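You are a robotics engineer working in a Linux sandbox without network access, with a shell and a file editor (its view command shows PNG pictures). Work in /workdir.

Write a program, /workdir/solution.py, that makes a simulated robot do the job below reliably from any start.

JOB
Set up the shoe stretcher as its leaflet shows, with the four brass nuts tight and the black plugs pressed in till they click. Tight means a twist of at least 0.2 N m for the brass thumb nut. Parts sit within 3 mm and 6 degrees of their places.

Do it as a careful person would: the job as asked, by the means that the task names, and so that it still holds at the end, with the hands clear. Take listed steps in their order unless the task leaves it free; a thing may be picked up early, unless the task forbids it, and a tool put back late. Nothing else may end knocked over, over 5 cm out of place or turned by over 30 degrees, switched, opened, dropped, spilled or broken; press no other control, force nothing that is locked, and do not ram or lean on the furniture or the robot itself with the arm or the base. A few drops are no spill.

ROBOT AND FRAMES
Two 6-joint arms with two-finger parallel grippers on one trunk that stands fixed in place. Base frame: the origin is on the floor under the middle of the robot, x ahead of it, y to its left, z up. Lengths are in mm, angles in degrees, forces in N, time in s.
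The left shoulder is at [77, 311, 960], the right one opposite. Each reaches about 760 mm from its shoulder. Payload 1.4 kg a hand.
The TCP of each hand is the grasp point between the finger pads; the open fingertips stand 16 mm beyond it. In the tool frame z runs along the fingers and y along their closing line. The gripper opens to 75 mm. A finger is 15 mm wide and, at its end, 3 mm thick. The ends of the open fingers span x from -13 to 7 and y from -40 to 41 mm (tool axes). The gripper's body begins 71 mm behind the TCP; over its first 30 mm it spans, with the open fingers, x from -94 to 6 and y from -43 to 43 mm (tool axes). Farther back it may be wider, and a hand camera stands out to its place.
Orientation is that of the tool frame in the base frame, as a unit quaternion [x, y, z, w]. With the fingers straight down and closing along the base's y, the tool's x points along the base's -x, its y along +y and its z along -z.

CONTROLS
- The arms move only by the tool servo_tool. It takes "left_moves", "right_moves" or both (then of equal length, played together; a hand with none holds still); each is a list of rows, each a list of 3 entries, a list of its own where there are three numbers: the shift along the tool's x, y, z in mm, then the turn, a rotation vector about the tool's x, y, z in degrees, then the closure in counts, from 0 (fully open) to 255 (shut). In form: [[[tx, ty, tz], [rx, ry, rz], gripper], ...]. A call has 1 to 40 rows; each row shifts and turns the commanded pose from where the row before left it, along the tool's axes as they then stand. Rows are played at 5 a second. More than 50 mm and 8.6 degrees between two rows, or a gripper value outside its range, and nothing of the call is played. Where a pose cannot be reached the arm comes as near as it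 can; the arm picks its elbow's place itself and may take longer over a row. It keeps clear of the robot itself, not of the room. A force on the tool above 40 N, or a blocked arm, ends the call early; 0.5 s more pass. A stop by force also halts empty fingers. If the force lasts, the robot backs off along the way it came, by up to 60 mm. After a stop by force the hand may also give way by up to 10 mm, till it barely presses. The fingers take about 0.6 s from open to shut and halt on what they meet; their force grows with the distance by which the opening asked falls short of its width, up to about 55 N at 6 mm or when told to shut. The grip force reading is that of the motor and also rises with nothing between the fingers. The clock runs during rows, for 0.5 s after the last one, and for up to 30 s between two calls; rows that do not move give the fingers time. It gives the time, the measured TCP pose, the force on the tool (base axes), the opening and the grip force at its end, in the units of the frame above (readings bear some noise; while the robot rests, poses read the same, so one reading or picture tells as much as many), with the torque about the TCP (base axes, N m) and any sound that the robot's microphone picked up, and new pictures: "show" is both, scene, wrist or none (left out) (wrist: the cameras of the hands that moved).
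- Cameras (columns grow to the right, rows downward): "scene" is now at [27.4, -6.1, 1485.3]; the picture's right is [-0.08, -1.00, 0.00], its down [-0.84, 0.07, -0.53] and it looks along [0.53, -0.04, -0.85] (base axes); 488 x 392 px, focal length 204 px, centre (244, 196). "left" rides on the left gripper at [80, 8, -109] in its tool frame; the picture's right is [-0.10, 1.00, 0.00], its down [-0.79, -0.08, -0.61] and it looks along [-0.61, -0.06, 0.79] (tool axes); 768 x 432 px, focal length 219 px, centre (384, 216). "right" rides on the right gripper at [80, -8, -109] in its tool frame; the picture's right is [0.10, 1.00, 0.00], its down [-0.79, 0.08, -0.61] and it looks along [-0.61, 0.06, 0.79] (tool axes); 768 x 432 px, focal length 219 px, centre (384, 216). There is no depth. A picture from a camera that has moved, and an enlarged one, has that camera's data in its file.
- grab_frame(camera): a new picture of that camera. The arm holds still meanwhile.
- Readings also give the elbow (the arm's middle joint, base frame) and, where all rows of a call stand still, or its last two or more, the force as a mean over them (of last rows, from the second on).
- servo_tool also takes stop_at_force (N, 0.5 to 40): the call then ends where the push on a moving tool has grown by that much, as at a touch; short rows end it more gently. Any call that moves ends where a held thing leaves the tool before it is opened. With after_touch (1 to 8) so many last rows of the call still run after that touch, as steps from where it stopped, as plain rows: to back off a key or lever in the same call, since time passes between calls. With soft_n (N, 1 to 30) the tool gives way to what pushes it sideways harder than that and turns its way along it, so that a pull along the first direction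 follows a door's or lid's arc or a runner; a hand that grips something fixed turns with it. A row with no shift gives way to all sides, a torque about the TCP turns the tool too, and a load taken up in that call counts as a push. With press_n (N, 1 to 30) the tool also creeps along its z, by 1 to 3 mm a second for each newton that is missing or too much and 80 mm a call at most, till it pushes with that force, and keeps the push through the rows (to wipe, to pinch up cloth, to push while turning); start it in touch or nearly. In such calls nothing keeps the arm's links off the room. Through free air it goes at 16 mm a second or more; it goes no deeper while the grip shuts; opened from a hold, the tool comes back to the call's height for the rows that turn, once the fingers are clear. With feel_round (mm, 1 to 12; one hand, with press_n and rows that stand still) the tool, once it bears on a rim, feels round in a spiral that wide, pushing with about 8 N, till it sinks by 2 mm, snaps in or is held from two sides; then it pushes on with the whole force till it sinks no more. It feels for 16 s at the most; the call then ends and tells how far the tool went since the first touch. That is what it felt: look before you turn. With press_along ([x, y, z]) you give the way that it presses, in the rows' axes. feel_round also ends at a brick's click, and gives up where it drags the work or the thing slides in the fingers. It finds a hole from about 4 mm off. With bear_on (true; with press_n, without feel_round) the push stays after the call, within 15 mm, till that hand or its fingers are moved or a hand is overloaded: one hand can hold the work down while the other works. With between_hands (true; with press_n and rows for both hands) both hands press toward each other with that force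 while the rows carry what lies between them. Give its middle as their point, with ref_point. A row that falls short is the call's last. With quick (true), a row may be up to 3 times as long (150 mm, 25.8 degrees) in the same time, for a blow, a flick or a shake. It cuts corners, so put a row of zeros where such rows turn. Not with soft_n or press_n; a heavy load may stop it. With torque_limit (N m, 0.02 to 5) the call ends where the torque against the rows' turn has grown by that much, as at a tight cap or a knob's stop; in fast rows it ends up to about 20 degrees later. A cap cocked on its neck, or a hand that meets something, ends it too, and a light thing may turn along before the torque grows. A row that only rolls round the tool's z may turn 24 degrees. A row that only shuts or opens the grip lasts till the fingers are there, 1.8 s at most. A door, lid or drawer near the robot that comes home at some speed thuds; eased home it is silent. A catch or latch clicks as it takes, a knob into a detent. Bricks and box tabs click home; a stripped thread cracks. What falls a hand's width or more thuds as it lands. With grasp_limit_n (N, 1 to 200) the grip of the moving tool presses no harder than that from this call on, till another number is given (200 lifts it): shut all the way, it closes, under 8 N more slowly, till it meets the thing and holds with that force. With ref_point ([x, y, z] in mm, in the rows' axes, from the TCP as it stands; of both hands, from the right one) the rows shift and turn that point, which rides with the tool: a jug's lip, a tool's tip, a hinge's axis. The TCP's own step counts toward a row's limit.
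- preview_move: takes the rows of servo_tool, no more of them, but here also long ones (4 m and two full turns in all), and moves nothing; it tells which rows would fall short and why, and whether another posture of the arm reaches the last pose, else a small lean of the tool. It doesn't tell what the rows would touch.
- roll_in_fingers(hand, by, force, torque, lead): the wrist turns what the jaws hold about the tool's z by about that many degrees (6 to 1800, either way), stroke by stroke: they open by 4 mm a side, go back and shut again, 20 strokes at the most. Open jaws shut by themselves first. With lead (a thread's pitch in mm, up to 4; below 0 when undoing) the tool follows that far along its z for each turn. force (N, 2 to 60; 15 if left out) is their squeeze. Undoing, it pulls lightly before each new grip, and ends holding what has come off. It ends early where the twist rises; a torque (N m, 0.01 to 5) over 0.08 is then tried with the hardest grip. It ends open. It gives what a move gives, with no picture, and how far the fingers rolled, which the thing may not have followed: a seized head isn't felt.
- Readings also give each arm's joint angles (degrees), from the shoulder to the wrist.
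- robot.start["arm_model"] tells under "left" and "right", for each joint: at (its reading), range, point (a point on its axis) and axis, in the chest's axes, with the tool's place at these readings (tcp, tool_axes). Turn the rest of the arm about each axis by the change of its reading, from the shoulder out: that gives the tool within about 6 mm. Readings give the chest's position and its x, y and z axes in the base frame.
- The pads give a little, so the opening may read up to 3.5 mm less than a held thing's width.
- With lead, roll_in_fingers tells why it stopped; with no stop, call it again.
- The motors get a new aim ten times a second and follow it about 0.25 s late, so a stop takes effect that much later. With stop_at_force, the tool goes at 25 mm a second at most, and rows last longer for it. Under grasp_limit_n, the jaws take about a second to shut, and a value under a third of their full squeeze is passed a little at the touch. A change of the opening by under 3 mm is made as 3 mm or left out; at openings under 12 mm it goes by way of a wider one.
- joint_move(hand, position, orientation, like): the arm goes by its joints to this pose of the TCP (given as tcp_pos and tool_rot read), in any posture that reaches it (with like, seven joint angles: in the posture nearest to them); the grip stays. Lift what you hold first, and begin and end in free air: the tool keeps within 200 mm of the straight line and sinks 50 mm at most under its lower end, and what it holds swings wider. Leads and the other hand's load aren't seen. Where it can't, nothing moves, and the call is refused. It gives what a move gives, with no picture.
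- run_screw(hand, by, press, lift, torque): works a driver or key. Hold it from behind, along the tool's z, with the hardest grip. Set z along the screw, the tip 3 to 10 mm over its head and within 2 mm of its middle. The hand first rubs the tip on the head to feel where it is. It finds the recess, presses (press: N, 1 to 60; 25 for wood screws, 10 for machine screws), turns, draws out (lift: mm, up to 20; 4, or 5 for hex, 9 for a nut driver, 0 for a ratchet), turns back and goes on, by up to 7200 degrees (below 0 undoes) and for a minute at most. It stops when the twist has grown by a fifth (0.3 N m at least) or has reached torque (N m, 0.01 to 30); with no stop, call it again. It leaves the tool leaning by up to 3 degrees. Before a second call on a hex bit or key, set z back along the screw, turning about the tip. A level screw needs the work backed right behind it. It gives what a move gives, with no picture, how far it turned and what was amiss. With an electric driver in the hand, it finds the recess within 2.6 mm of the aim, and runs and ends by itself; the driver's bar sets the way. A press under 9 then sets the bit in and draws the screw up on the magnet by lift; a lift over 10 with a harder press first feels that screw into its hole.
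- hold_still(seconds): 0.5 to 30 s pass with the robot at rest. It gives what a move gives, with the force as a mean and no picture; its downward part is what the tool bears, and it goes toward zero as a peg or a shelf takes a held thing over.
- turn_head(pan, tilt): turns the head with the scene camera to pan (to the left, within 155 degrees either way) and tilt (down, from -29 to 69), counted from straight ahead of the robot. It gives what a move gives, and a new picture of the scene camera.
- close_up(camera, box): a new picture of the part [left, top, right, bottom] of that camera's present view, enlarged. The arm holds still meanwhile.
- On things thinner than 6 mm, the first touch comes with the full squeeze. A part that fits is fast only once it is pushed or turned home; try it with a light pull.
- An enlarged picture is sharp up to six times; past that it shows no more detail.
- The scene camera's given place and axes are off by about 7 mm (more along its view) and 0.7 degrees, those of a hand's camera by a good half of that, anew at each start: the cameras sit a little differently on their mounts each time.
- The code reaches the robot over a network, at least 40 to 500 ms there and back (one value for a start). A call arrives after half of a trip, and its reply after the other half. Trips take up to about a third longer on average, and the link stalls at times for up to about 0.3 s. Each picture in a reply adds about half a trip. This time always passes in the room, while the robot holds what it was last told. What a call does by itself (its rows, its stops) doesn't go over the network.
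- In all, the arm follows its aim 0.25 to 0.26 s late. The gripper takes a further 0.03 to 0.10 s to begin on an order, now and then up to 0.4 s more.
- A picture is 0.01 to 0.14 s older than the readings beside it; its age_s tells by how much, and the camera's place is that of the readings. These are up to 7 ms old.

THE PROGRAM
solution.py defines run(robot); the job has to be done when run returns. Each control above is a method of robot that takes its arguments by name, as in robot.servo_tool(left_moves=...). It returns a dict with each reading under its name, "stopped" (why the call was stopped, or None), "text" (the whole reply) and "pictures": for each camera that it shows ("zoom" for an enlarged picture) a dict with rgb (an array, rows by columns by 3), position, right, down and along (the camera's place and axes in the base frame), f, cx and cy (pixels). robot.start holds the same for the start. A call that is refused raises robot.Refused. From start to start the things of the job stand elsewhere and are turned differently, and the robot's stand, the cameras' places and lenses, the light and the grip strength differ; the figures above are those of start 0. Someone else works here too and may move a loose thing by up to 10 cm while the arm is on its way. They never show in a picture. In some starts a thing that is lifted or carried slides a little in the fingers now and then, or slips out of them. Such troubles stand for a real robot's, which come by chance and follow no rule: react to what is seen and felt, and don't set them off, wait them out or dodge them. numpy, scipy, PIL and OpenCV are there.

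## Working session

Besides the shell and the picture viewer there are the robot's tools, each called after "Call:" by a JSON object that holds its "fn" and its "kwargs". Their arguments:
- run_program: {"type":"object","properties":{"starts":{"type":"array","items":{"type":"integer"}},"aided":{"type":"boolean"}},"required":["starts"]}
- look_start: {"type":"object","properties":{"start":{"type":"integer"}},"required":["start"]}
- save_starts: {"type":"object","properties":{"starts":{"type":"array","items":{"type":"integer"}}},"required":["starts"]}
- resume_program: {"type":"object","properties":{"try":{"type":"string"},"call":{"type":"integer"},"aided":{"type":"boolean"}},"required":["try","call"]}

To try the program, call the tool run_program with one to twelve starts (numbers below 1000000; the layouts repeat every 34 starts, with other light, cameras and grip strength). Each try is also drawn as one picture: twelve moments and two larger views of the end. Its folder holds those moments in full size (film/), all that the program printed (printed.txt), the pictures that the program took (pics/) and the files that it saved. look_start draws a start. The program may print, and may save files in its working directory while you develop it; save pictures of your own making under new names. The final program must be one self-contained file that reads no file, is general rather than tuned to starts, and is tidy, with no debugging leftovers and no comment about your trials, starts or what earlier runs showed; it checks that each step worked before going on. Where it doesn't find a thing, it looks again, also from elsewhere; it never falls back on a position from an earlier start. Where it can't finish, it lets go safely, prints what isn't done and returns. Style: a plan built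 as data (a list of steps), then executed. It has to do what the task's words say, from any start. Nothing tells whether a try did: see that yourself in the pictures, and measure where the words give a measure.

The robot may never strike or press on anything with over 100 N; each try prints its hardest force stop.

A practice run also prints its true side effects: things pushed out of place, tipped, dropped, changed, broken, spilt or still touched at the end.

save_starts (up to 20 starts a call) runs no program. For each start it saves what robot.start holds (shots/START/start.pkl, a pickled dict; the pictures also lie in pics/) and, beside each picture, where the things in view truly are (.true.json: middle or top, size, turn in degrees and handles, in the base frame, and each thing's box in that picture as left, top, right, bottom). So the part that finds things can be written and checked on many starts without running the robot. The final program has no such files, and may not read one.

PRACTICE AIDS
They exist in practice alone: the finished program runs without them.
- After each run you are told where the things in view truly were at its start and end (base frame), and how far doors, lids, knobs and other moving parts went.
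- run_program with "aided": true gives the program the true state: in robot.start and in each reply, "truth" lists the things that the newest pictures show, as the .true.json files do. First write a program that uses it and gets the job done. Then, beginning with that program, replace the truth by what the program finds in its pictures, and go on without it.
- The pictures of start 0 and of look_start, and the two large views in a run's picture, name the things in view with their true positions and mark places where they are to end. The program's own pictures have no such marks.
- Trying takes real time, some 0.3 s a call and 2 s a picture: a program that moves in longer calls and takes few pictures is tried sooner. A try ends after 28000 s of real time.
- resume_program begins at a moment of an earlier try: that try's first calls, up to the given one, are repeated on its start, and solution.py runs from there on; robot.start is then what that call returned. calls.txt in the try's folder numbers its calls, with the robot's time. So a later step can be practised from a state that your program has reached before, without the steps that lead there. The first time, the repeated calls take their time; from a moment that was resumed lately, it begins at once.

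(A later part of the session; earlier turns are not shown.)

Call:
{"fn": "run_program", "kwargs": {"starts": [0,2,3,5,7,14,15,18,21,26,30,33]}}

```text
start 0: the program ran to its end; ended at 2023 s after 927 calls; force stops 0; side effects: none; picture: runs/072_start0/film.png
truly, at the start (base frame, mm): left outer toe half middle [616.0, 264.0, 753.0], turned -90.0 degrees; left inner toe half middle [627.0, 164.0, 753.0], turned -91.0 degrees; spreader wedge middle [702.0, 347.0, 753.0], turned 163.0 degrees; instep block middle [586.0, 365.0, 750.0], turned -16.0 degrees; heel riser middle [483.0, 220.0, 746.0], turned -94.0 degrees; heel block middle [347.0, 375.0, 757.0], turned 3.0 degrees; right outer toe half middle [690.0, -279.0, 753.0], turned -88.0 degrees; right inner toe half middle [621.0, -177.0, 753.0], turned -96.0 degrees; spreader wedge middle [481.0, -284.0, 753.0], turned 18.0 degrees; instep block middle [553.0, -285.0, 750.0], turned 8.0 degrees; heel riser middle [387.0, -185.0, 746.0], turned 106.0 degrees; heel block middle [401.0, -303.0, 757.0], turned -90.0 degrees; pressure plug middle [331.0, 269.0, 749.0], turned 94.0 degrees; pressure plug middle [514.0, 396.0, 749.0], turned 61.0 degrees; brass thumb nut middle [460.0, 119.0, 747.0], turned 109.0 degrees; brass thumb nut middle [342.0, 6.0, 747.0], turned 72.0 degrees
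truly, at the end (base frame, mm): left outer toe half middle [577.0, 71.0, 771.0], turned -90.0 degrees; left inner toe half middle [581.0, 23.0, 771.0], turned -90.0 degrees; spreader wedge middle [525.0, -86.0, 771.0], turned -90.0 degrees; instep block middle [531.0, 46.0, 794.0], turned -90.0 degrees; heel riser middle [426.0, 46.0, 764.0], turned -91.0 degrees; heel block middle [426.0, -86.0, 787.0], turned -90.0 degrees; right outer toe half middle [578.0, -110.0, 771.0], turned -90.0 degrees; right inner toe half middle [580.0, -62.0, 771.0], turned -90.0 degrees; spreader wedge middle [525.0, 47.0, 771.0], turned -90.0 degrees; instep block middle [530.0, -86.0, 794.0], turned -90.0 degrees; heel riser middle [426.0, -86.0, 764.0], turned -89.0 degrees; heel block middle [426.0, 47.0, 787.0], turned -89.0 degrees; pressure plug middle [580.0, 75.0, 787.0], turned 138.0 degrees; brass thumb nut middle [416.0, -86.0, 818.0], turned 153.0 degrees; brass thumb nut middle [516.0, 46.0, 818.0], turned 42.0 degrees; pressure plug middle [588.0, 21.0, 787.0], turned -139.0 degrees
DONE

start 2: the program ran to its end; ended at 2380 s after 1123 calls; force stops 0; side effects: none; picture: runs/072_start2/film.png
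truly, at the start (base frame, mm): left outer toe half middle [535.0, 233.0, 753.0], turned -89.0 degrees; left inner toe half middle [582.0, 159.0, 753.0], turned -97.0 degrees; spreader wedge middle [302.0, 270.0, 753.0], turned -174.0 degrees; instep block middle [533.0, 378.0, 750.0], turned 14.0 degrees; heel riser middle [308.0, 161.0, 746.0], turned -106.0 degrees; heel block middle [244.0, 420.0, 757.0], turned 8.0 degrees; right outer toe half middle [524.0, -296.0, 753.0], turned -73.0 degrees; right inner toe half middle [495.0, -177.0, 753.0], turned -82.0 degrees; spreader wedge middle [297.0, -423.0, 753.0], turned 78.0 degrees; instep block middle [581.0, -391.0, 750.0], turned 91.0 degrees; heel riser middle [315.0, -189.0, 746.0], turned 83.0 degrees; heel block middle [322.0, -299.0, 757.0], turned 15.0 degrees; pressure plug middle [675.0, 273.0, 749.0], turned 25.0 degrees; pressure plug middle [478.0, 301.0, 749.0], turned 37.0 degrees; brass thumb nut middle [254.0, -30.0, 747.0], turned 27.0 degrees; brass thumb nut middle [463.0, 361.0, 747.0], turned 55.0 degrees
truly, at the end (base frame, mm): left outer toe half middle [478.0, 71.0, 771.0], turned -90.0 degrees; left inner toe half middle [481.0, 23.0, 771.0], turned -90.0 degrees; instep block middle [429.0, 46.0, 794.0], turned -90.0 degrees; heel riser middle [326.0, 47.0, 764.0], turned -90.0 degrees; heel block middle [327.0, -85.0, 787.0], turned -90.0 degrees; right outer toe half middle [477.0, -110.0, 771.0], turned -90.0 degrees; right inner toe half middle [480.0, -63.0, 771.0], turned -90.0 degrees; instep block middle [430.0, -86.0, 794.0], turned -90.0 degrees; heel riser middle [325.0, -86.0, 764.0], turned -90.0 degrees; heel block middle [326.0, 46.0, 787.0], turned -90.0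 degrees; pressure plug middle [480.0, -114.0, 787.0], turned -63.0 degrees; pressure plug middle [488.0, 20.0, 787.0], turned 88.0 degrees; brass thumb nut middle [316.0, -86.0, 818.0], turned 177.0 degrees; brass thumb nut middle [416.0, 46.0, 818.0], turned 141.0 degrees; pressure plug middle [481.0, 75.0, 787.0], turned -178.0 degrees; pressure plug middle [487.0, -60.0, 787.0], turned -116.0 degrees
DONE

start 3: the program ran to its end; ended at 1825 s after 879 calls; force stops 0; side effects: none; picture: runs/072_start3/film.png
truly, at the start (base frame, mm): left outer toe half middle [462.0, 230.0, 753.0], turned -97.0 degrees; left inner toe half middle [440.0, 148.0, 753.0], turned -88.0 degrees; spreader wedge middle [201.0, 284.0, 753.0], turned -59.0 degrees; instep block middle [393.0, 369.0, 750.0], turned -4.0 degrees; heel riser middle [201.0, 176.0, 746.0], turned -146.0 degrees; heel block middle [310.0, 243.0, 757.0], turned 59.0 degrees; right outer toe half middle [443.0, -274.0, 753.0], turned -92.0 degrees; right inner toe half middle [448.0, -208.0, 753.0], turned -90.0 degrees; spreader wedge middle [194.0, -368.0, 753.0], turned -72.0 degrees; instep block middle [403.0, -389.0, 750.0], turned -74.0 degrees; heel riser middle [267.0, -192.0, 746.0], turned 31.0 degrees; heel block middle [245.0, -292.0, 757.0], turned -92.0 degrees; pressure plug middle [279.0, 400.0, 749.0], turned 119.0 degrees; pressure plug middle [591.0, 429.0, 749.0], turned 96.0 degrees; brass thumb nut middle [199.0, -69.0, 747.0], turned 143.0 degrees; brass thumb nut middle [499.0, 298.0, 747.0], turned -44.0 degrees
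truly, at the end (base frame, mm): left outer toe half middle [428.0, 70.0, 771.0], turned -90.0 degrees; left inner toe half middle [431.0, 23.0, 771.0], turned -90.0 degrees; spreader wedge middle [375.0, 46.0, 771.0], turned -90.0 degrees; instep block middle [380.0, 45.0, 794.0], turned -90.0 degrees; heel block middle [276.0, -86.0, 787.0], turned -91.0 degrees; right outer toe half middle [427.0, -112.0, 771.0], turned -90.0 degrees; right inner toe half middle [431.0, -62.0, 771.0], turned -90.0 degrees; spreader wedge middle [375.0, -85.0, 771.0], turned -90.0 degrees; instep block middle [380.0, -86.0, 794.0], turned -89.0 degrees; heel riser middle [277.0, 46.0, 764.0], turned -90.0 degrees; heel block middle [276.0, 46.0, 787.0], turned -90.0 degrees; pressure plug middle [431.0, 74.0, 787.0], turned 138.0 degrees; pressure plug middle [429.0, -115.0, 787.0], turned 140.0 degrees; brass thumb nut middle [366.0, -86.0, 818.0], turned -158.0 degrees; brass thumb nut middle [366.0, 46.0, 818.0], turned -108.0 degrees; pressure plug middle [438.0, 20.0, 787.0], turned -71.0 degrees
DONE

start 5: the program ran to its end; ended at 4908 s after 1868 calls; force stops 0; side effects: nut heel right on the floor; picture: runs/072_start5/film.png
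truly, at the start (base frame, mm): left outer toe half middle [547.0, 230.0, 753.0], turned -87.0 degrees; left inner toe half middle [535.0, 135.0, 753.0], turned -88.0 degrees; spreader wedge middle [562.0, 357.0, 753.0], turned -97.0 degrees; instep block middle [653.0, 340.0, 750.0], turned -170.0 degrees; heel riser middle [398.0, 145.0, 746.0], turned -72.0 degrees; heel block middle [374.0, 252.0, 757.0], turned -3.0 degrees; right outer toe half middle [543.0, -325.0, 753.0], turned -86.0 degrees; right inner toe half middle [553.0, -215.0, 753.0], turned -97.0 degrees; spreader wedge middle [705.0, -258.0, 753.0], turned -61.0 degrees; instep block middle [684.0, -388.0, 750.0], turned 39.0 degrees; heel riser middle [413.0, -203.0, 746.0], turned -85.0 degrees; heel block middle [340.0, -290.0, 757.0], turned -98.0 degrees; pressure plug middle [292.0, 293.0, 749.0], turned 108.0 degrees; pressure plug middle [571.0, 299.0, 749.0], turned -149.0 degrees; brass thumb nut middle [296.0, 153.0, 747.0], turned 109.0 degrees; brass thumb nut middle [311.0, 349.0, 747.0], turned 111.0 degrees
truly, at the end (base frame, mm): left outer toe half middle [528.0, 71.0, 771.0], turned -90.0 degrees; left inner toe half middle [531.0, 22.0, 771.0], turned -90.0 degrees; spreader wedge middle [475.0, 46.0, 771.0], turned -92.0 degrees; instep block middle [480.0, 46.0, 794.0], turned -90.0 degrees; heel riser middle [376.0, -86.0, 764.0], turned -90.0 degrees; heel block middle [377.0, 46.0, 787.0], turned -90.0 degrees; right outer toe half middle [527.0, -111.0, 771.0], turned -90.0 degrees; right inner toe half middle [531.0, -62.0, 771.0], turned -90.0 degrees; spreader wedge middle [475.0, -86.0, 771.0], turned -90.0 degrees; instep block middle [480.0, -85.0, 794.0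], turned -90.0 degrees; heel block middle [376.0, -85.0, 787.0], turned -90.0 degrees; pressure plug middle [530.0, 75.0, 787.0], turned 139.0 degrees; pressure plug middle [538.0, 20.0, 787.0], turned 91.0 degrees; brass thumb nut middle [466.0, 46.0, 818.0], turned -104.0 degrees; brass thumb nut middle [366.0, 46.0, 818.0], turned -141.0 degrees; pressure plug middle [530.0, -115.0, 787.0], turned 88.0 degrees
FAILED 32 slip a nut over the heel post (right stretcher)

start 7: the program ran to its end; ended at 846 s after 409 calls; force stops 0; side effects: none; picture: runs/072_start7/film.png
truly, at the start (base frame, mm): left outer toe half middle [448.0, 246.0, 753.0], turned -103.0 degrees; left inner toe half middle [442.0, 140.0, 753.0], turned -94.0 degrees; spreader wedge middle [373.0, 400.0, 753.0], turned -6.0 degrees; instep block middle [484.0, 376.0, 750.0], turned -162.0 degrees; heel riser middle [286.0, 141.0, 746.0], turned -97.0 degrees; heel block middle [194.0, 226.0, 757.0], turned 2.0 degrees; right outer toe half middle [446.0, -263.0, 753.0], turned -99.0 degrees; right inner toe half middle [444.0, -177.0, 753.0], turned -82.0 degrees; spreader wedge middle [606.0, -311.0, 753.0], turned -27.0 degrees; instep block middle [512.0, -376.0, 750.0], turned -83.0 degrees; heel riser middle [295.0, -188.0, 746.0], turned -91.0 degrees; heel block middle [311.0, -308.0, 757.0], turned -84.0 degrees; pressure plug middle [608.0, 346.0, 749.0], turned 42.0 degrees; pressure plug middle [245.0, 397.0, 749.0], turned -87.0 degrees; brass thumb nut middle [196.0, -115.0, 747.0], turned 177.0 degrees; brass thumb nut middle [189.0, 151.0, 747.0], turned 21.0 degrees
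truly, at the end (base frame, mm): left outer toe half middle [448.0, 246.0, 753.0], turned -103.0 degrees; left inner toe half middle [431.0, 22.0, 771.0], turned -90.0 degrees; spreader wedge middle [375.0, 46.0, 771.0], turned -91.0 degrees; instep block middle [484.0, 376.0, 750.0], turned -162.0 degrees; heel riser middle [275.0, -87.0, 764.0], turned -90.0 degrees; heel block middle [194.0, 226.0, 757.0], turned 2.0 degrees; right outer toe half middle [276.0, 170.0, 753.0], turned -50.0 degrees; right inner toe half middle [443.0, -213.0, 753.0], turned 93.0 degrees; spreader wedge middle [375.0, -86.0, 771.0], turned -90.0 degrees; instep block middle [512.0, -376.0, 750.0], turned -83.0 degrees; heel riser middle [276.0, 45.0, 764.0], turned -90.0 degrees; heel block middle [311.0, -308.0, 757.0], turned -84.0 degrees; pressure plug middle [608.0, 346.0, 749.0], turned 42.0 degrees; brass thumb nut middle [196.0, -115.0, 747.0], turned 177.0 degrees; brass thumb nut middle [189.0, 151.0, 747.0], turned 21.0 degrees; pressure plug middle [314.0, -431.0, 749.0], turned -157.0 degrees
FAILED 10 fit the inner toe half (right stretcher)

start 14: the program ran to its end; ended at 2865 s after 1244 calls; force stops 0; side effects: none; picture: runs/072_start14/film.png
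truly, at the start (base frame, mm): left outer toe half middle [451.0, 312.0, 753.0], turned -86.0 degrees; left inner toe half middle [420.0, 224.0, 753.0], turned -95.0 degrees; spreader wedge middle [309.0, 206.0, 753.0], turned 170.0 degrees; instep block middle [586.0, 373.0, 750.0], turned -81.0 degrees; heel riser middle [208.0, 192.0, 746.0], turned 162.0 degrees; heel block middle [313.0, 300.0, 757.0], turned -96.0 degrees; right outer toe half middle [444.0, -234.0, 753.0], turned -90.0 degrees; right inner toe half middle [442.0, -168.0, 753.0], turned -89.0 degrees; spreader wedge middle [260.0, -266.0, 753.0], turned -108.0 degrees; instep block middle [580.0, -323.0, 750.0], turned -3.0 degrees; heel riser middle [311.0, -165.0, 746.0], turned -11.0 degrees; heel block middle [214.0, -187.0, 757.0], turned -92.0 degrees; pressure plug middle [214.0, 310.0, 749.0], turned 118.0 degrees; pressure plug middle [515.0, 439.0, 749.0], turned 168.0 degrees; brass thumb nut middle [357.0, 453.0, 747.0], turned 36.0 degrees; brass thumb nut middle [202.0, 492.0, 747.0], turned 105.0 degrees
truly, at the end (base frame, mm): left outer toe half middle [427.0, 121.0, 771.0], turned -90.0 degrees; left inner toe half middle [431.0, 73.0, 771.0], turned -90.0 degrees; spreader wedge middle [375.0, 96.0, 771.0], turned -90.0 degrees; instep block middle [379.0, 96.0, 794.0], turned -90.0 degrees; heel riser middle [277.0, -36.0, 764.0], turned -90.0 degrees; heel block middle [275.0, 96.0, 787.0], turned -90.0 degrees; right outer toe half middle [427.0, -60.0, 771.0], turned -90.0 degrees; right inner toe half middle [431.0, -12.0, 771.0], turned -90.0 degrees; spreader wedge middle [375.0, -36.0, 771.0], turned 90.0 degrees; instep block middle [380.0, -36.0, 794.0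], turned -90.0 degrees; heel riser middle [276.0, 96.0, 764.0], turned -90.0 degrees; heel block middle [276.0, -35.0, 787.0], turned -90.0 degrees; pressure plug middle [430.0, -64.0, 787.0], turned -28.0 degrees; brass thumb nut middle [366.0, 96.0, 818.0], turned 156.0 degrees; brass thumb nut middle [266.0, 96.0, 818.0], turned 157.0 degrees; pressure plug middle [439.0, 70.0, 787.0], turned -138.0 degrees
DONE

start 15: the program ran to its end; ended at 2357 s after 1203 calls; force stops 0; side effects: none; picture: runs/072_start15/film.png
truly, at the start (base frame, mm): left outer toe half middle [531.0, 154.0, 753.0], turned -94.0 degrees; left inner toe half middle [530.0, 88.0, 753.0], turned -91.0 degrees; spreader wedge middle [282.0, 175.0, 753.0], turned 176.0 degrees; instep block middle [682.0, 224.0, 750.0], turned -54.0 degrees; heel riser middle [397.0, 91.0, 746.0], turned -87.0 degrees; heel block middle [283.0, 42.0, 757.0], turned -27.0 degrees; right outer toe half middle [588.0, -343.0, 753.0], turned -94.0 degrees; right inner toe half middle [538.0, -221.0, 753.0], turned -86.0 degrees; spreader wedge middle [291.0, -433.0, 753.0], turned 63.0 degrees; instep block middle [744.0, -390.0, 750.0], turned 6.0 degrees; heel riser middle [384.0, -250.0, 746.0], turned -122.0 degrees; heel block middle [410.0, -352.0, 757.0], turned -85.0 degrees; pressure plug middle [360.0, 164.0, 749.0], turned -177.0 degrees; pressure plug middle [509.0, 246.0, 749.0], turned 98.0 degrees; brass thumb nut middle [377.0, 216.0, 747.0], turned 104.0 degrees; brass thumb nut middle [311.0, 320.0, 747.0], turned 151.0 degrees
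truly, at the end (base frame, mm): left outer toe half middle [528.0, 20.0, 771.0], turned -90.0 degrees; left inner toe half middle [530.0, -28.0, 771.0], turned -90.0 degrees; instep block middle [480.0, -4.0, 794.0], turned -91.0 degrees; heel riser middle [375.0, -137.0, 764.0], turned -90.0 degrees; heel block middle [377.0, -3.0, 787.0], turned -90.0 degrees; right outer toe half middle [527.0, -161.0, 771.0], turned -90.0 degrees; right inner toe half middle [531.0, -113.0, 771.0], turned -89.0 degrees; spreader wedge middle [476.0, -137.0, 771.0], turned -90.0 degrees; instep block middle [480.0, -136.0, 794.0], turned -90.0 degrees; heel riser middle [375.0, -4.0, 764.0], turned -90.0 degrees; heel block middle [375.0, -136.0, 787.0], turned -90.0 degrees; pressure plug middle [537.0, -31.0, 787.0], turned 92.0 degrees; brass thumb nut middle [466.0, -4.0, 818.0], turned 68.0 degrees; brass thumb nut middle [366.0, -4.0, 818.0], turned -90.0 degrees; pressure plug middle [539.0, -110.0, 787.0], turned -99.0 degrees; pressure plug middle [529.0, -166.0, 787.0], turned -162.0 degrees
DONE

start 18: the program ran to its end; ended at 2740 s after 1190 calls; force stops 0; side effects: plug outer right on the floor; picture: runs/072_start18/film.png
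truly, at the start (base frame, mm): left outer toe half middle [485.0, 334.0, 753.0], turned -95.0 degrees; left inner toe half middle [447.0, 240.0, 753.0], turned -101.0 degrees; spreader wedge middle [660.0, 402.0, 753.0], turned -130.0 degrees; instep block middle [440.0, 452.0, 750.0], turned -27.0 degrees; heel riser middle [252.0, 250.0, 746.0], turned -84.0 degrees; heel block middle [250.0, 470.0, 757.0], turned 4.0 degrees; right outer toe half middle [513.0, -177.0, 753.0], turned -95.0 degrees; right inner toe half middle [486.0, -69.0, 753.0], turned -91.0 degrees; spreader wedge middle [469.0, -244.0, 753.0], turned -106.0 degrees; instep block middle [655.0, -230.0, 750.0], turned -68.0 degrees; heel riser middle [349.0, -115.0, 746.0], turned 178.0 degrees; heel block middle [348.0, -207.0, 757.0], turned -83.0 degrees; pressure plug middle [366.0, 351.0, 749.0], turned -16.0 degrees; pressure plug middle [536.0, 467.0, 749.0], turned -42.0 degrees; brass thumb nut middle [301.0, 356.0, 747.0], turned -15.0 degrees; brass thumb nut middle [328.0, 491.0, 747.0], turned -101.0 degrees
truly, at the end (base frame, mm): left outer toe half middle [478.0, 171.0, 771.0], turned -90.0 degrees; left inner toe half middle [481.0, 122.0, 771.0], turned -90.0 degrees; spreader wedge middle [425.0, 15.0, 771.0], turned -90.0 degrees; instep block middle [440.0, 452.0, 750.0], turned -27.0 degrees; heel riser middle [325.0, 146.0, 764.0], turned -90.0 degrees; heel block middle [250.0, 470.0, 757.0], turned 4.0 degrees; right outer toe half middle [478.0, -11.0, 771.0], turned -90.0 degrees; right inner toe half middle [481.0, 38.0, 771.0], turned -90.0 degrees; spreader wedge middle [426.0, 146.0, 771.0], turned -88.0 degrees; instep block middle [655.0, -230.0,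 750.0], turned -68.0 degrees; heel riser middle [327.0, 14.0, 764.0], turned -90.0 degrees; heel block middle [349.0, -212.0, 757.0], turned -90.0 degrees; pressure plug middle [488.0, 120.0, 787.0], turned 139.0 degrees; pressure plug middle [480.0, 175.0, 787.0], turned 162.0 degrees; brass thumb nut middle [301.0, 356.0, 747.0], turned -15.0 degrees; brass thumb nut middle [328.0, 491.0, 747.0], turned -101.0 degrees
FAILED 19 stand a plug in the outer toe half (right stretcher)

start 21: the program ran to its end; ended at 1386 s after 741 calls; force stops 0; side effects: none; picture: runs/072_start21/film.png
truly, at the start (base frame, mm): left outer toe half middle [412.0, 160.0, 753.0], turned -96.0 degrees; left inner toe half middle [452.0, 57.0, 753.0], turned -81.0 degrees; spreader wedge middle [305.0, 293.0, 753.0], turned 155.0 degrees; instep block middle [488.0, 236.0, 750.0], turned -90.0 degrees; heel riser middle [214.0, 148.0, 746.0], turned 163.0 degrees; heel block middle [302.0, 50.0, 757.0], turned -85.0 degrees; right outer toe half middle [434.0, -384.0, 753.0], turned -95.0 degrees; right inner toe half middle [442.0, -314.0, 753.0], turned -89.0 degrees; spreader wedge middle [415.0, -460.0, 753.0], turned 106.0 degrees; instep block middle [617.0, -395.0, 750.0], turned 136.0 degrees; heel riser middle [279.0, -300.0, 746.0], turned -75.0 degrees; heel block middle [306.0, -400.0, 757.0], turned -5.0 degrees; pressure plug middle [637.0, 211.0, 749.0], turned -40.0 degrees; pressure plug middle [392.0, 281.0, 749.0], turned 163.0 degrees; brass thumb nut middle [197.0, -20.0, 747.0], turned 35.0 degrees; brass thumb nut middle [463.0, 304.0, 747.0], turned 57.0 degrees
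truly, at the end (base frame, mm): left outer toe half middle [428.0, -29.0, 771.0], turned -90.0 degrees; left inner toe half middle [431.0, -78.0, 771.0], turned -90.0 degrees; spreader wedge middle [375.0, -53.0, 771.0], turned -90.0 degrees; instep block middle [488.0, 236.0, 750.0], turned -90.0 degrees; heel riser middle [276.0, -186.0, 764.0], turned -90.0 degrees; heel block middle [302.0, 50.0, 757.0], turned -85.0 degrees; right outer toe half middle [428.0, -210.0, 771.0], turned -90.0 degrees; right inner toe half middle [431.0, -162.0, 771.0], turned -90.0 degrees; spreader wedge middle [376.0, -186.0, 771.0], turned -90.0 degrees; instep block middle [617.0, -395.0, 750.0], turned 136.0 degrees; heel riser middle [276.0, -54.0, 764.0], turned -90.0 degrees; heel block middle [306.0, -400.0, 757.0], turned -5.0 degrees; pressure plug middle [644.0, 126.0, 749.0], turned 141.0 degrees; pressure plug middle [438.0, -80.0, 787.0], turned 115.0 degrees; brass thumb nut middle [197.0, -20.0, 747.0], turned 35.0 degrees; brass thumb nut middle [463.0, 304.0, 747.0], turned 57.0 degrees
FAILED 19 stand a plug in the outer toe half (right stretcher)

start 26: the program ran to its end; ended at 4122 s after 1741 calls; force stops 0; side effects: none; picture: runs/072_start26/film.png
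truly, at the start (base frame, mm): left outer toe half middle [430.0, 200.0, 753.0], turned -94.0 degrees; left inner toe half middle [516.0, 118.0, 753.0], turned -85.0 degrees; spreader wedge middle [477.0, 297.0, 753.0], turned -48.0 degrees; instep block middle [632.0, 239.0, 750.0], turned -119.0 degrees; heel riser middle [364.0, 110.0, 746.0], turned -110.0 degrees; heel block middle [292.0, 202.0, 757.0], turned 89.0 degrees; right outer toe half middle [444.0, -321.0, 753.0], turned -88.0 degrees; right inner toe half middle [450.0, -228.0, 753.0], turned -67.0 degrees; spreader wedge middle [250.0, -448.0, 753.0], turned 122.0 degrees; instep block middle [542.0, -425.0, 750.0], turned -170.0 degrees; heel riser middle [300.0, -265.0, 746.0], turned 149.0 degrees; heel block middle [434.0, -418.0, 757.0], turned 21.0 degrees; pressure plug middle [239.0, 362.0, 749.0], turned 176.0 degrees; pressure plug middle [282.0, 69.0, 749.0], turned -126.0 degrees; brass thumb nut middle [327.0, 341.0, 747.0], turned 142.0 degrees; brass thumb nut middle [274.0, 129.0, 747.0], turned 143.0 degrees
truly, at the end (base frame, mm): left outer toe half middle [477.0, 21.0, 771.0], turned -90.0 degrees; left inner toe half middle [480.0, -27.0, 771.0], turned -90.0 degrees; spreader wedge middle [425.0, -136.0, 771.0], turned 90.0 degrees; instep block middle [430.0, -4.0, 794.0], turned -89.0 degrees; heel riser middle [326.0, -5.0, 764.0], turned -90.0 degrees; heel block middle [327.0, -136.0, 787.0], turned -90.0 degrees; right outer toe half middle [477.0, -161.0, 771.0], turned -90.0 degrees; right inner toe half middle [481.0, -112.0, 771.0], turned -90.0 degrees; instep block middle [430.0, -136.0, 794.0], turned -90.0 degrees; heel riser middle [325.0, -137.0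, 764.0], turned -90.0 degrees; heel block middle [326.0, -4.0, 787.0], turned -89.0 degrees; brass thumb nut middle [316.0, -4.0, 818.0], turned 81.0 degrees; brass thumb nut middle [416.0, -4.0, 818.0], turned -99.0 degrees; pressure plug middle [479.0, -165.0, 787.0], turned 132.0 degrees; pressure plug middle [488.0, -109.0, 787.0], turned -92.0 degrees; brass thumb nut middle [416.0, -136.0, 818.0], turned 110.0 degrees
DONE

start 30: the program ran to its end; ended at 2147 s after 1033 calls; force stops 0; side effects: none; picture: runs/072_start30/film.png
truly, at the start (base frame, mm): left outer toe half middle [515.0, 339.0, 753.0], turned -94.0 degrees; left inner toe half middle [537.0, 250.0, 753.0], turned -104.0 degrees; spreader wedge middle [426.0, 441.0, 753.0], turned 137.0 degrees; instep block middle [536.0, 485.0, 750.0], turned 152.0 degrees; heel riser middle [351.0, 250.0, 746.0], turned -74.0 degrees; heel block middle [360.0, 366.0, 757.0], turned -97.0 degrees; right outer toe half middle [481.0, -179.0, 753.0], turned -90.0 degrees; right inner toe half middle [532.0, -113.0, 753.0], turned -87.0 degrees; spreader wedge middle [663.0, -213.0, 753.0], turned 69.0 degrees; instep block middle [537.0, -287.0, 750.0], turned 65.0 degrees; heel riser middle [350.0, -83.0, 746.0], turned -162.0 degrees; heel block middle [302.0, -199.0, 757.0], turned -102.0 degrees; pressure plug middle [264.0, 425.0, 749.0], turned 157.0 degrees; pressure plug middle [258.0, 191.0, 749.0], turned 134.0 degrees; brass thumb nut middle [277.0, 255.0, 747.0], turned 11.0 degrees; brass thumb nut middle [237.0, 520.0, 747.0], turned 164.0 degrees
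truly, at the end (base frame, mm): left outer toe half middle [477.0, 171.0, 771.0], turned -90.0 degrees; left inner toe half middle [480.0, 122.0, 771.0], turned -90.0 degrees; spreader wedge middle [425.0, 13.0, 771.0], turned 90.0 degrees; instep block middle [429.0, 146.0, 794.0], turned -90.0 degrees; heel riser middle [327.0, 14.0, 764.0], turned -90.0 degrees; heel block middle [325.0, 147.0, 787.0], turned -90.0 degrees; right outer toe half middle [477.0, -10.0, 771.0], turned -90.0 degrees; right inner toe half middle [481.0, 38.0, 771.0], turned -90.0 degrees; spreader wedge middle [425.0, 147.0, 771.0], turned -90.0 degrees; instep block middle [430.0, 14.0, 794.0], turned -90.0 degrees; heel riser middle [326.0, 146.0, 764.0], turned -89.0 degrees; heel block middle [326.0, 14.0, 787.0], turned -90.0 degrees; pressure plug middle [488.0, 119.0, 787.0], turned 139.0 degrees; pressure plug middle [480.0, -14.0, 787.0], turned -138.0 degrees; brass thumb nut middle [416.0, 146.0, 818.0], turned -177.0 degrees; brass thumb nut middle [316.0, 146.0, 818.0], turned -40.0 degrees
DONE

start 33: the program ran to its end; ended at 2762 s after 1419 calls; force stops 0; side effects: none; picture: runs/072_start33/film.png
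truly, at the start (base frame, mm): left outer toe half middle [494.0, 144.0, 753.0], turned -90.0 degrees; left inner toe half middle [493.0, 62.0, 753.0], turned -75.0 degrees; spreader wedge middle [416.0, 250.0, 753.0], turned 0.0 degrees; instep block middle [511.0, 237.0, 750.0], turned -24.0 degrees; heel riser middle [353.0, 71.0, 746.0], turned -5.0 degrees; heel block middle [302.0, 165.0, 757.0], turned -82.0 degrees; right outer toe half middle [417.0, -395.0, 753.0], turned -82.0 degrees; right inner toe half middle [461.0, -287.0, 753.0], turned -74.0 degrees; spreader wedge middle [265.0, -333.0, 753.0], turned 179.0 degrees; instep block middle [574.0, -484.0, 750.0], turned -100.0 degrees; heel riser middle [243.0, -186.0, 746.0], turned -4.0 degrees; heel block middle [638.0, -377.0, 757.0], turned 121.0 degrees; pressure plug middle [370.0, 152.0, 749.0], turned -108.0 degrees; pressure plug middle [286.0, 77.0, 749.0], turned 0.0 degrees; brass thumb nut middle [255.0, 276.0, 747.0], turned -172.0 degrees; brass thumb nut middle [589.0, 210.0, 747.0], turned -176.0 degrees
truly, at the end (base frame, mm): left outer toe half middle [478.0, -29.0, 771.0], turned -90.0 degrees; left inner toe half middle [481.0, -77.0, 771.0], turned -90.0 degrees; spreader wedge middle [426.0, -54.0, 771.0], turned -90.0 degrees; instep block middle [431.0, -53.0, 794.0], turned -90.0 degrees; heel block middle [325.0, -54.0, 787.0], turned -90.0 degrees; right outer toe half middle [477.0, -211.0, 771.0], turned -90.0 degrees; right inner toe half middle [481.0, -162.0, 771.0], turned -90.0 degrees; spreader wedge middle [426.0, -186.0, 771.0], turned -90.0 degrees; instep block middle [430.0, -186.0, 794.0], turned -90.0 degrees; heel riser middle [326.0, -186.0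, 764.0], turned -90.0 degrees; heel block middle [326.0, -186.0, 787.0], turned -90.0 degrees; pressure plug middle [480.0, -24.0, 787.0], turned 102.0 degrees; pressure plug middle [480.0, -215.0, 787.0], turned -102.0 degrees; brass thumb nut middle [316.0, -54.0, 818.0], turned -62.0 degrees; brass thumb nut middle [316.0, -186.0, 818.0], turned 158.0 degrees; pressure plug middle [488.0, -79.0, 787.0], turned 136.0 degrees
DONE
```

```bash
cd /workdir && ls && ls runs | tail -30 && wc -l src/*
```

```text
build.py
dev
held
mont.py
old
pics
release.py
runs
shots
solution.py
src
start0
v
065_start35
066_start35
067_start35
068_start35
069_start35
070_start59
071_start46
071_start48
071_start49
071_start50
071_start51
071_start52
071_start53
071_start54
071_start55
071_start56
071_start57
071_start58
072_start0
072_start14
072_start15
072_start18
072_start2
072_start21
072_start26
072_start3
072_start30
072_start33
072_start5
072_start7
   171 src/a_geometry.py
   129 src/b_shapes.py
   146 src/c_vision.py
   333 src/d_arm.py
   247 src/e_search.py
   218 src/f_room.py
   432 src/g_plans.py
   256 src/h_job.py
   528 src/i_hands.py
    92 src/z_plan.py
  2552 total
```

```bash
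cd /workdir && cat src/z_plan.py && cat dev/drop_test.py && cat dev/lab.py
```

```text
# ---------------------------------------------------------------- the job

Step = namedtuple("Step", "title action arguments")
BOTH = (("left", 1), ("right", -1))


def both(action, kind, x, y, z, title):
    """The same step for the left and the right stretcher."""
    return [Step(f"{title} ({side} stretcher)", action, (kind.format(side), shift(x, sign * y, z))) for side, sign in BOTH]


def in_turn(*lists):
    return [step for steps in zip(*lists) for step in steps]


BLOCKS = [*both("slide_on", "instep block", INSTEP_POST, STRETCHER, 26, "fit the instep block"),
          *both("slide_on", "heel block", HEEL_POST, STRETCHER, 12, "fit the heel block")]
PLAN = [
    Step("find the plate and the parts", "survey", ()),
    *(Step(f"calibrate the {side} hand", "calibrate", (side,)) for side, _ in BOTH),
    Step("look for hidden parts", "scan_front", ()),
    Step("rake in what lies out of reach", "bring_in", ()),
    *both("slide_on", "heel riser", HEEL_POST, STRETCHER, 0, "fit the heel riser"),
    *both("slide_on", "wedge", INSTEP_POST, STRETCHER, 0, "fit the spreader wedge"),
    *both("slide_on", "{} inner toe", *INNER_PIN, 0, "fit the inner toe half"),
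    *both("slide_on", "{} outer toe", *OUTER_PIN, 0, "fit the outer toe half"),
    *(step for half, x, y in (("inner", 64.2, 39.7), ("outer", 56.3, 95)) for step in in_turn(
        both("plug_in", "plug", x, y, 26, f"stand a plug in the {half} toe half"),
        both("press_home", "plug", x, y, 26, f"press the {half} plug till it clicks"))),
    Step("move the nuts that the blocks would shut in", "make_room", ("nut", [step.arguments for step in BLOCKS])),
    *BLOCKS,
    *(step for post, x in (("instep", INSTEP_POST), ("heel", HEEL_POST)) for step in in_turn(
        both("slide_on", "nut", x, STRETCHER, 53.5, f"slip a nut over the {post} post"),
        both("tighten", "nut", x, STRETCHER, 46, f"tighten the {post} nut"))),
]


class Job(Hands):
    """Carries out steps, and gets the hands free again when one goes wrong."""

    ATTEMPTS = 12

    def do(self, step):
        for _ in range(self.ATTEMPTS):
            try:
                self.aim = None
                getattr(self, step.action)(*step.arguments)
                return True
            except (Trouble, self.link.robot.Refused) as trouble:
                print(f"{step.title}: {trouble}")
                note("TROUBLE", step.title, trouble)
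                self.recover()
                if self.hold:
                    break
        return False

    def recover(self):
        """Notes the pose that has failed, lays down what is held and opens the fingers."""
        for lay_down in (self.set_down, self.set_down, self.set_down, self.put_back, self.put_back):
            hold = self.hold
            if hold and hold.arm.gap < .5 * hold.width:
                hold.part.pose, self.hold, self.aim = hold.pose(), None, None
                self.room.lose(hold.part)
            if self.aim:
                (arm, tool), self.aim = self.aim, None
                arm.shunned.append(tool)
            if self.hold:
                try:
                    lay_down()
                    self.aim = None
                except (Trouble, self.link.robot.Refused) as trouble:
                    print(f"laying down the {hold.part.kind}: {trouble}")
        for arm in self.arms:
            if arm.grip == 255 and not self.hold:
                arm.set_grip(arm.gap + 12)

    def withdraw(self):
        for arm in self.arms:
            try:
                self.park(arm)
            except (Trouble, self.link.robot.Refused) as trouble:
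                print(f"parking the {arm.name} arm: {trouble}")


def run(robot):
    job, steps = Job(robot), list(PLAN)
    while steps and job.do(steps[0]):
        steps.pop(0)
    job.withdraw()
    print("Not done: " + "; ".join(step.title for step in steps) if steps else "The shoe stretcher is set up.")
import sys; sys.path.insert(0,"/workdir/dev")
from lab import *
import lab
def run(robot):
    K.print=lambda *a: None
    rng=np.random.default_rng(int(abs(robot.start["pictures"]["scene"]["position"][0])*1000))
    state={"left":0}
    _travel=K.Eyes.travel
    def travel(self,arm,q,held=NOTHING,without=None,rest=2):
        if self.hold and len(held) and state["left"] and within(q,0):
            state["left"]-=1
            for other in self.arms:
                if other is not arm: self.park(other)
            way=arm.lead(plan_way(arm,self.room.relief(without),q,max(arm.gap,1.),held))
            k=min(int(rng.integers(2,10)),len(way)-2)
            if k>0:
                s=arm.send(way[:k],rest=0)
                if s: raise Trouble(s)
            arm.send(way[max(k,0):k+2],grip=int(np.clip(255*(1-(arm.gap+9)/75),0,255)),rest=1)
            arm.set_grip(0,rest=6)
            note("DROP",self.hold.part.kind,at(inv(self.room.robot),at(self.hold.pose(),self.hold.part.shape.centre)))
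            raise Trouble("dropped on purpose")
        return _travel(self,arm,q,held,without,rest)
    K.Eyes.travel=travel
    try:
        J=Job(robot); fails=0
        for i,step in enumerate(PLAN):
            if step.action in("tighten","press_home"): continue
            state["left"]=int(step.action in("slide_on","plug_in") and rng.random()<.6)
            t=time.process_time(); ok=J.do(step); note("STEP",i,step.title,ok,"cpu %.0f"%(time.process_time()-t))
            if not ok: print("FAILED",i,step.title); keep(f"f{i}",J,i); break
            keep(f"s{i}",J,i)
        else: print("DONE")
        J.withdraw()
    except Exception: traceback.print_exc(file=sys.stdout)
    save()
"""dev harness: overlays, logs, checkpoints"""
import os
os.environ.setdefault("OMP_NUM_THREADS","1"); os.environ.setdefault("OPENBLAS_NUM_THREADS","1")
import core as K, numpy as np, cv2, pickle, copy, time, traceback
from core import *
np.set_printoptions(precision=1,suppress=True,linewidth=220)
N=[0]; LOG=[]; OV={"on":True}
def note(*w): print(N[0],*[("%.2f"%x if isinstance(x,float) else x) for x in w],file=open("notes.txt","a"))
K.note=note
_call=K.Link.call
KNOWN=("left_","right_","chest","head","right joints","left joints","text","stopped","pictures","clock","stops so far")
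def call(s,control,**kw):
    r=_call(s,control,**kw); N[0]+=1
    LOG.append({k:v for k,v in r.items() if k!="pictures"}|dict(n=N[0],call=control,kw=kw,cmd={h:a.command.copy() for h,a in s.arms.items()},q={h:a.q for h,a in s.arms.items()}))
    if r.get("stopped"): note("   !",control,r["stopped"])
    x={k:v for k,v in r.items() if not k.startswith(KNOWN) and not(isinstance(v,str) and v=="" and (k=="taken" or "f, cx" in k))}
    if x: note("   +",x)
    return r
K.Link.call=call
_track=K.track
def track(view,shape,guess,doubt,cover=(),*a,**k):
    f=_track(view,shape,guess,doubt,cover,*a,**k)
    kind=[k_ for k_,v in SHAPES.items() if v is shape]
    if kind and kind[0] in OV.get("dump",()) and view.size[0]<1000:
        os.makedirs("views",exist_ok=True); v=copy.copy(view); v.rgb=v.rgb.astype(np.float16); pickle.dump((kind[0],v,f.pose,cover[:1],f.share),open(f"views/{N[0]:04d}.pkl","wb"))
    if not OV["on"] or view.size[0]>1000: return f
    if OV.get("view") is not view: OV.update(view=view,im=np.uint8(np.clip(view.rgb[...,::-1]/255,0,1)**.7*255).copy(),n=N[0])
    im=OV["im"]
    for pose,col in ((guess,(0,0,255)),(f.pose,(0,255,0))):
        for u in view.pixels(at(pose,visible_edges(view,shape,pose,cover)[1])).round().astype(int): im[u[1]:u[1]+(2 if col[1] else 1),u[0]:u[0]+(2 if col[1] else 1)]=col
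    os.makedirs("ov",exist_ok=True); cv2.putText(im,str(OV["n"]),(3,16),0,.6,(255,0,255),2); cv2.imwrite(f"ov/{OV['n']:04d}.jpg",im,[1,88]); return f
K.track=track
def save(): pickle.dump(LOG,open("log.pkl","wb"))
def keep(name,job,extra=None):
    for l in job.link.lenses.values(): l.rgb=None
    r=job.link.robot; job.link.robot=None; os.makedirs("ck",exist_ok=True); pickle.dump((job,extra,N[0]),open(f"ck/{name}.pkl","wb")); job.link.robot=r; note("CHECKPOINT",name)
def back(path,robot):
    job,extra,N[0]=pickle.load(open("/workdir/runs/"+path+".pkl","rb")); job.link.robot=robot; return job,extra
def upgrade(J):
    """bring an older checkpoint up to date"""
    for a in J.arms:
        if not hasattr(a,"shunned"): a.shunned=[]
        c=a.calibration
        if not hasattr(c,"tie"):
            k=Calibration(c.sign,c.base); k.views,k.finger_views=c.views,c.finger_views; [k.solve() for _ in range(4)]; a.calibration=k
    if not hasattr(J.room,"bare"): J.room.bare=J.room.table&(J.room.clutter<=TABLE); J.room.upset=set()
    for p in J.room.parts:
        p.kind=p.kind.replace("spare bar","plug stand")
        if not hasattr(p,"ambiguous"): p.ambiguous=p.kind=="plug"
    return J
def txt():
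    r=LOG[-1]; note("     TEXT",[l for l in r["text"].split("\n") if l.split(":")[0] not in r])
def go(robot,ck=None,first=0,last=99):
    """run the plan from a checkpoint, keeping one after every step"""
    try:
        if ck:
            J,i=back(ck,robot); J.__class__=Job; upgrade(J); first=first or i+1
        else: J=Job(robot)
        for i,step in list(enumerate(PLAN))[first:last+1]:
            t=time.process_time(); ok=J.do(step); note("STEP",i,step.title,ok,"clock %.0f cpu %.0f"%(max([l.get("clock",0) for l in LOG[-9:]]+[0]),time.process_time()-t))
            if not ok: print("FAILED",i,step.title); break
            keep(f"s{i}",J,i)
        else: print("DONE")
        J.withdraw()
    except Exception: traceback.print_exc(file=__import__("sys").stdout)
    save()
def auto(robot,cases):
    """cases: (run, step of checkpoint, last step); picks the one whose moment this is"""
    def gap(c):
        L=pickle.load(open(f"/workdir/runs/{c[0]}/log.pkl","rb")); n=[int(l.split()[0]) for l in open(f"/workdir/runs/{c[0]}/notes.txt") if l.strip().endswith(f"CHECKPOINT s{c[1]}")][0]
        r=[x for x in L if x["n"]<=n and "left_tcp_pos" in x][-1]
        return abs(r["clock"]-robot.start.get("clock",0))
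    c=min(cases,key=gap); print("case",c,gap(c)); go(robot,f"{c[0]}/ck/s{c[1]}",last=c[2])
```

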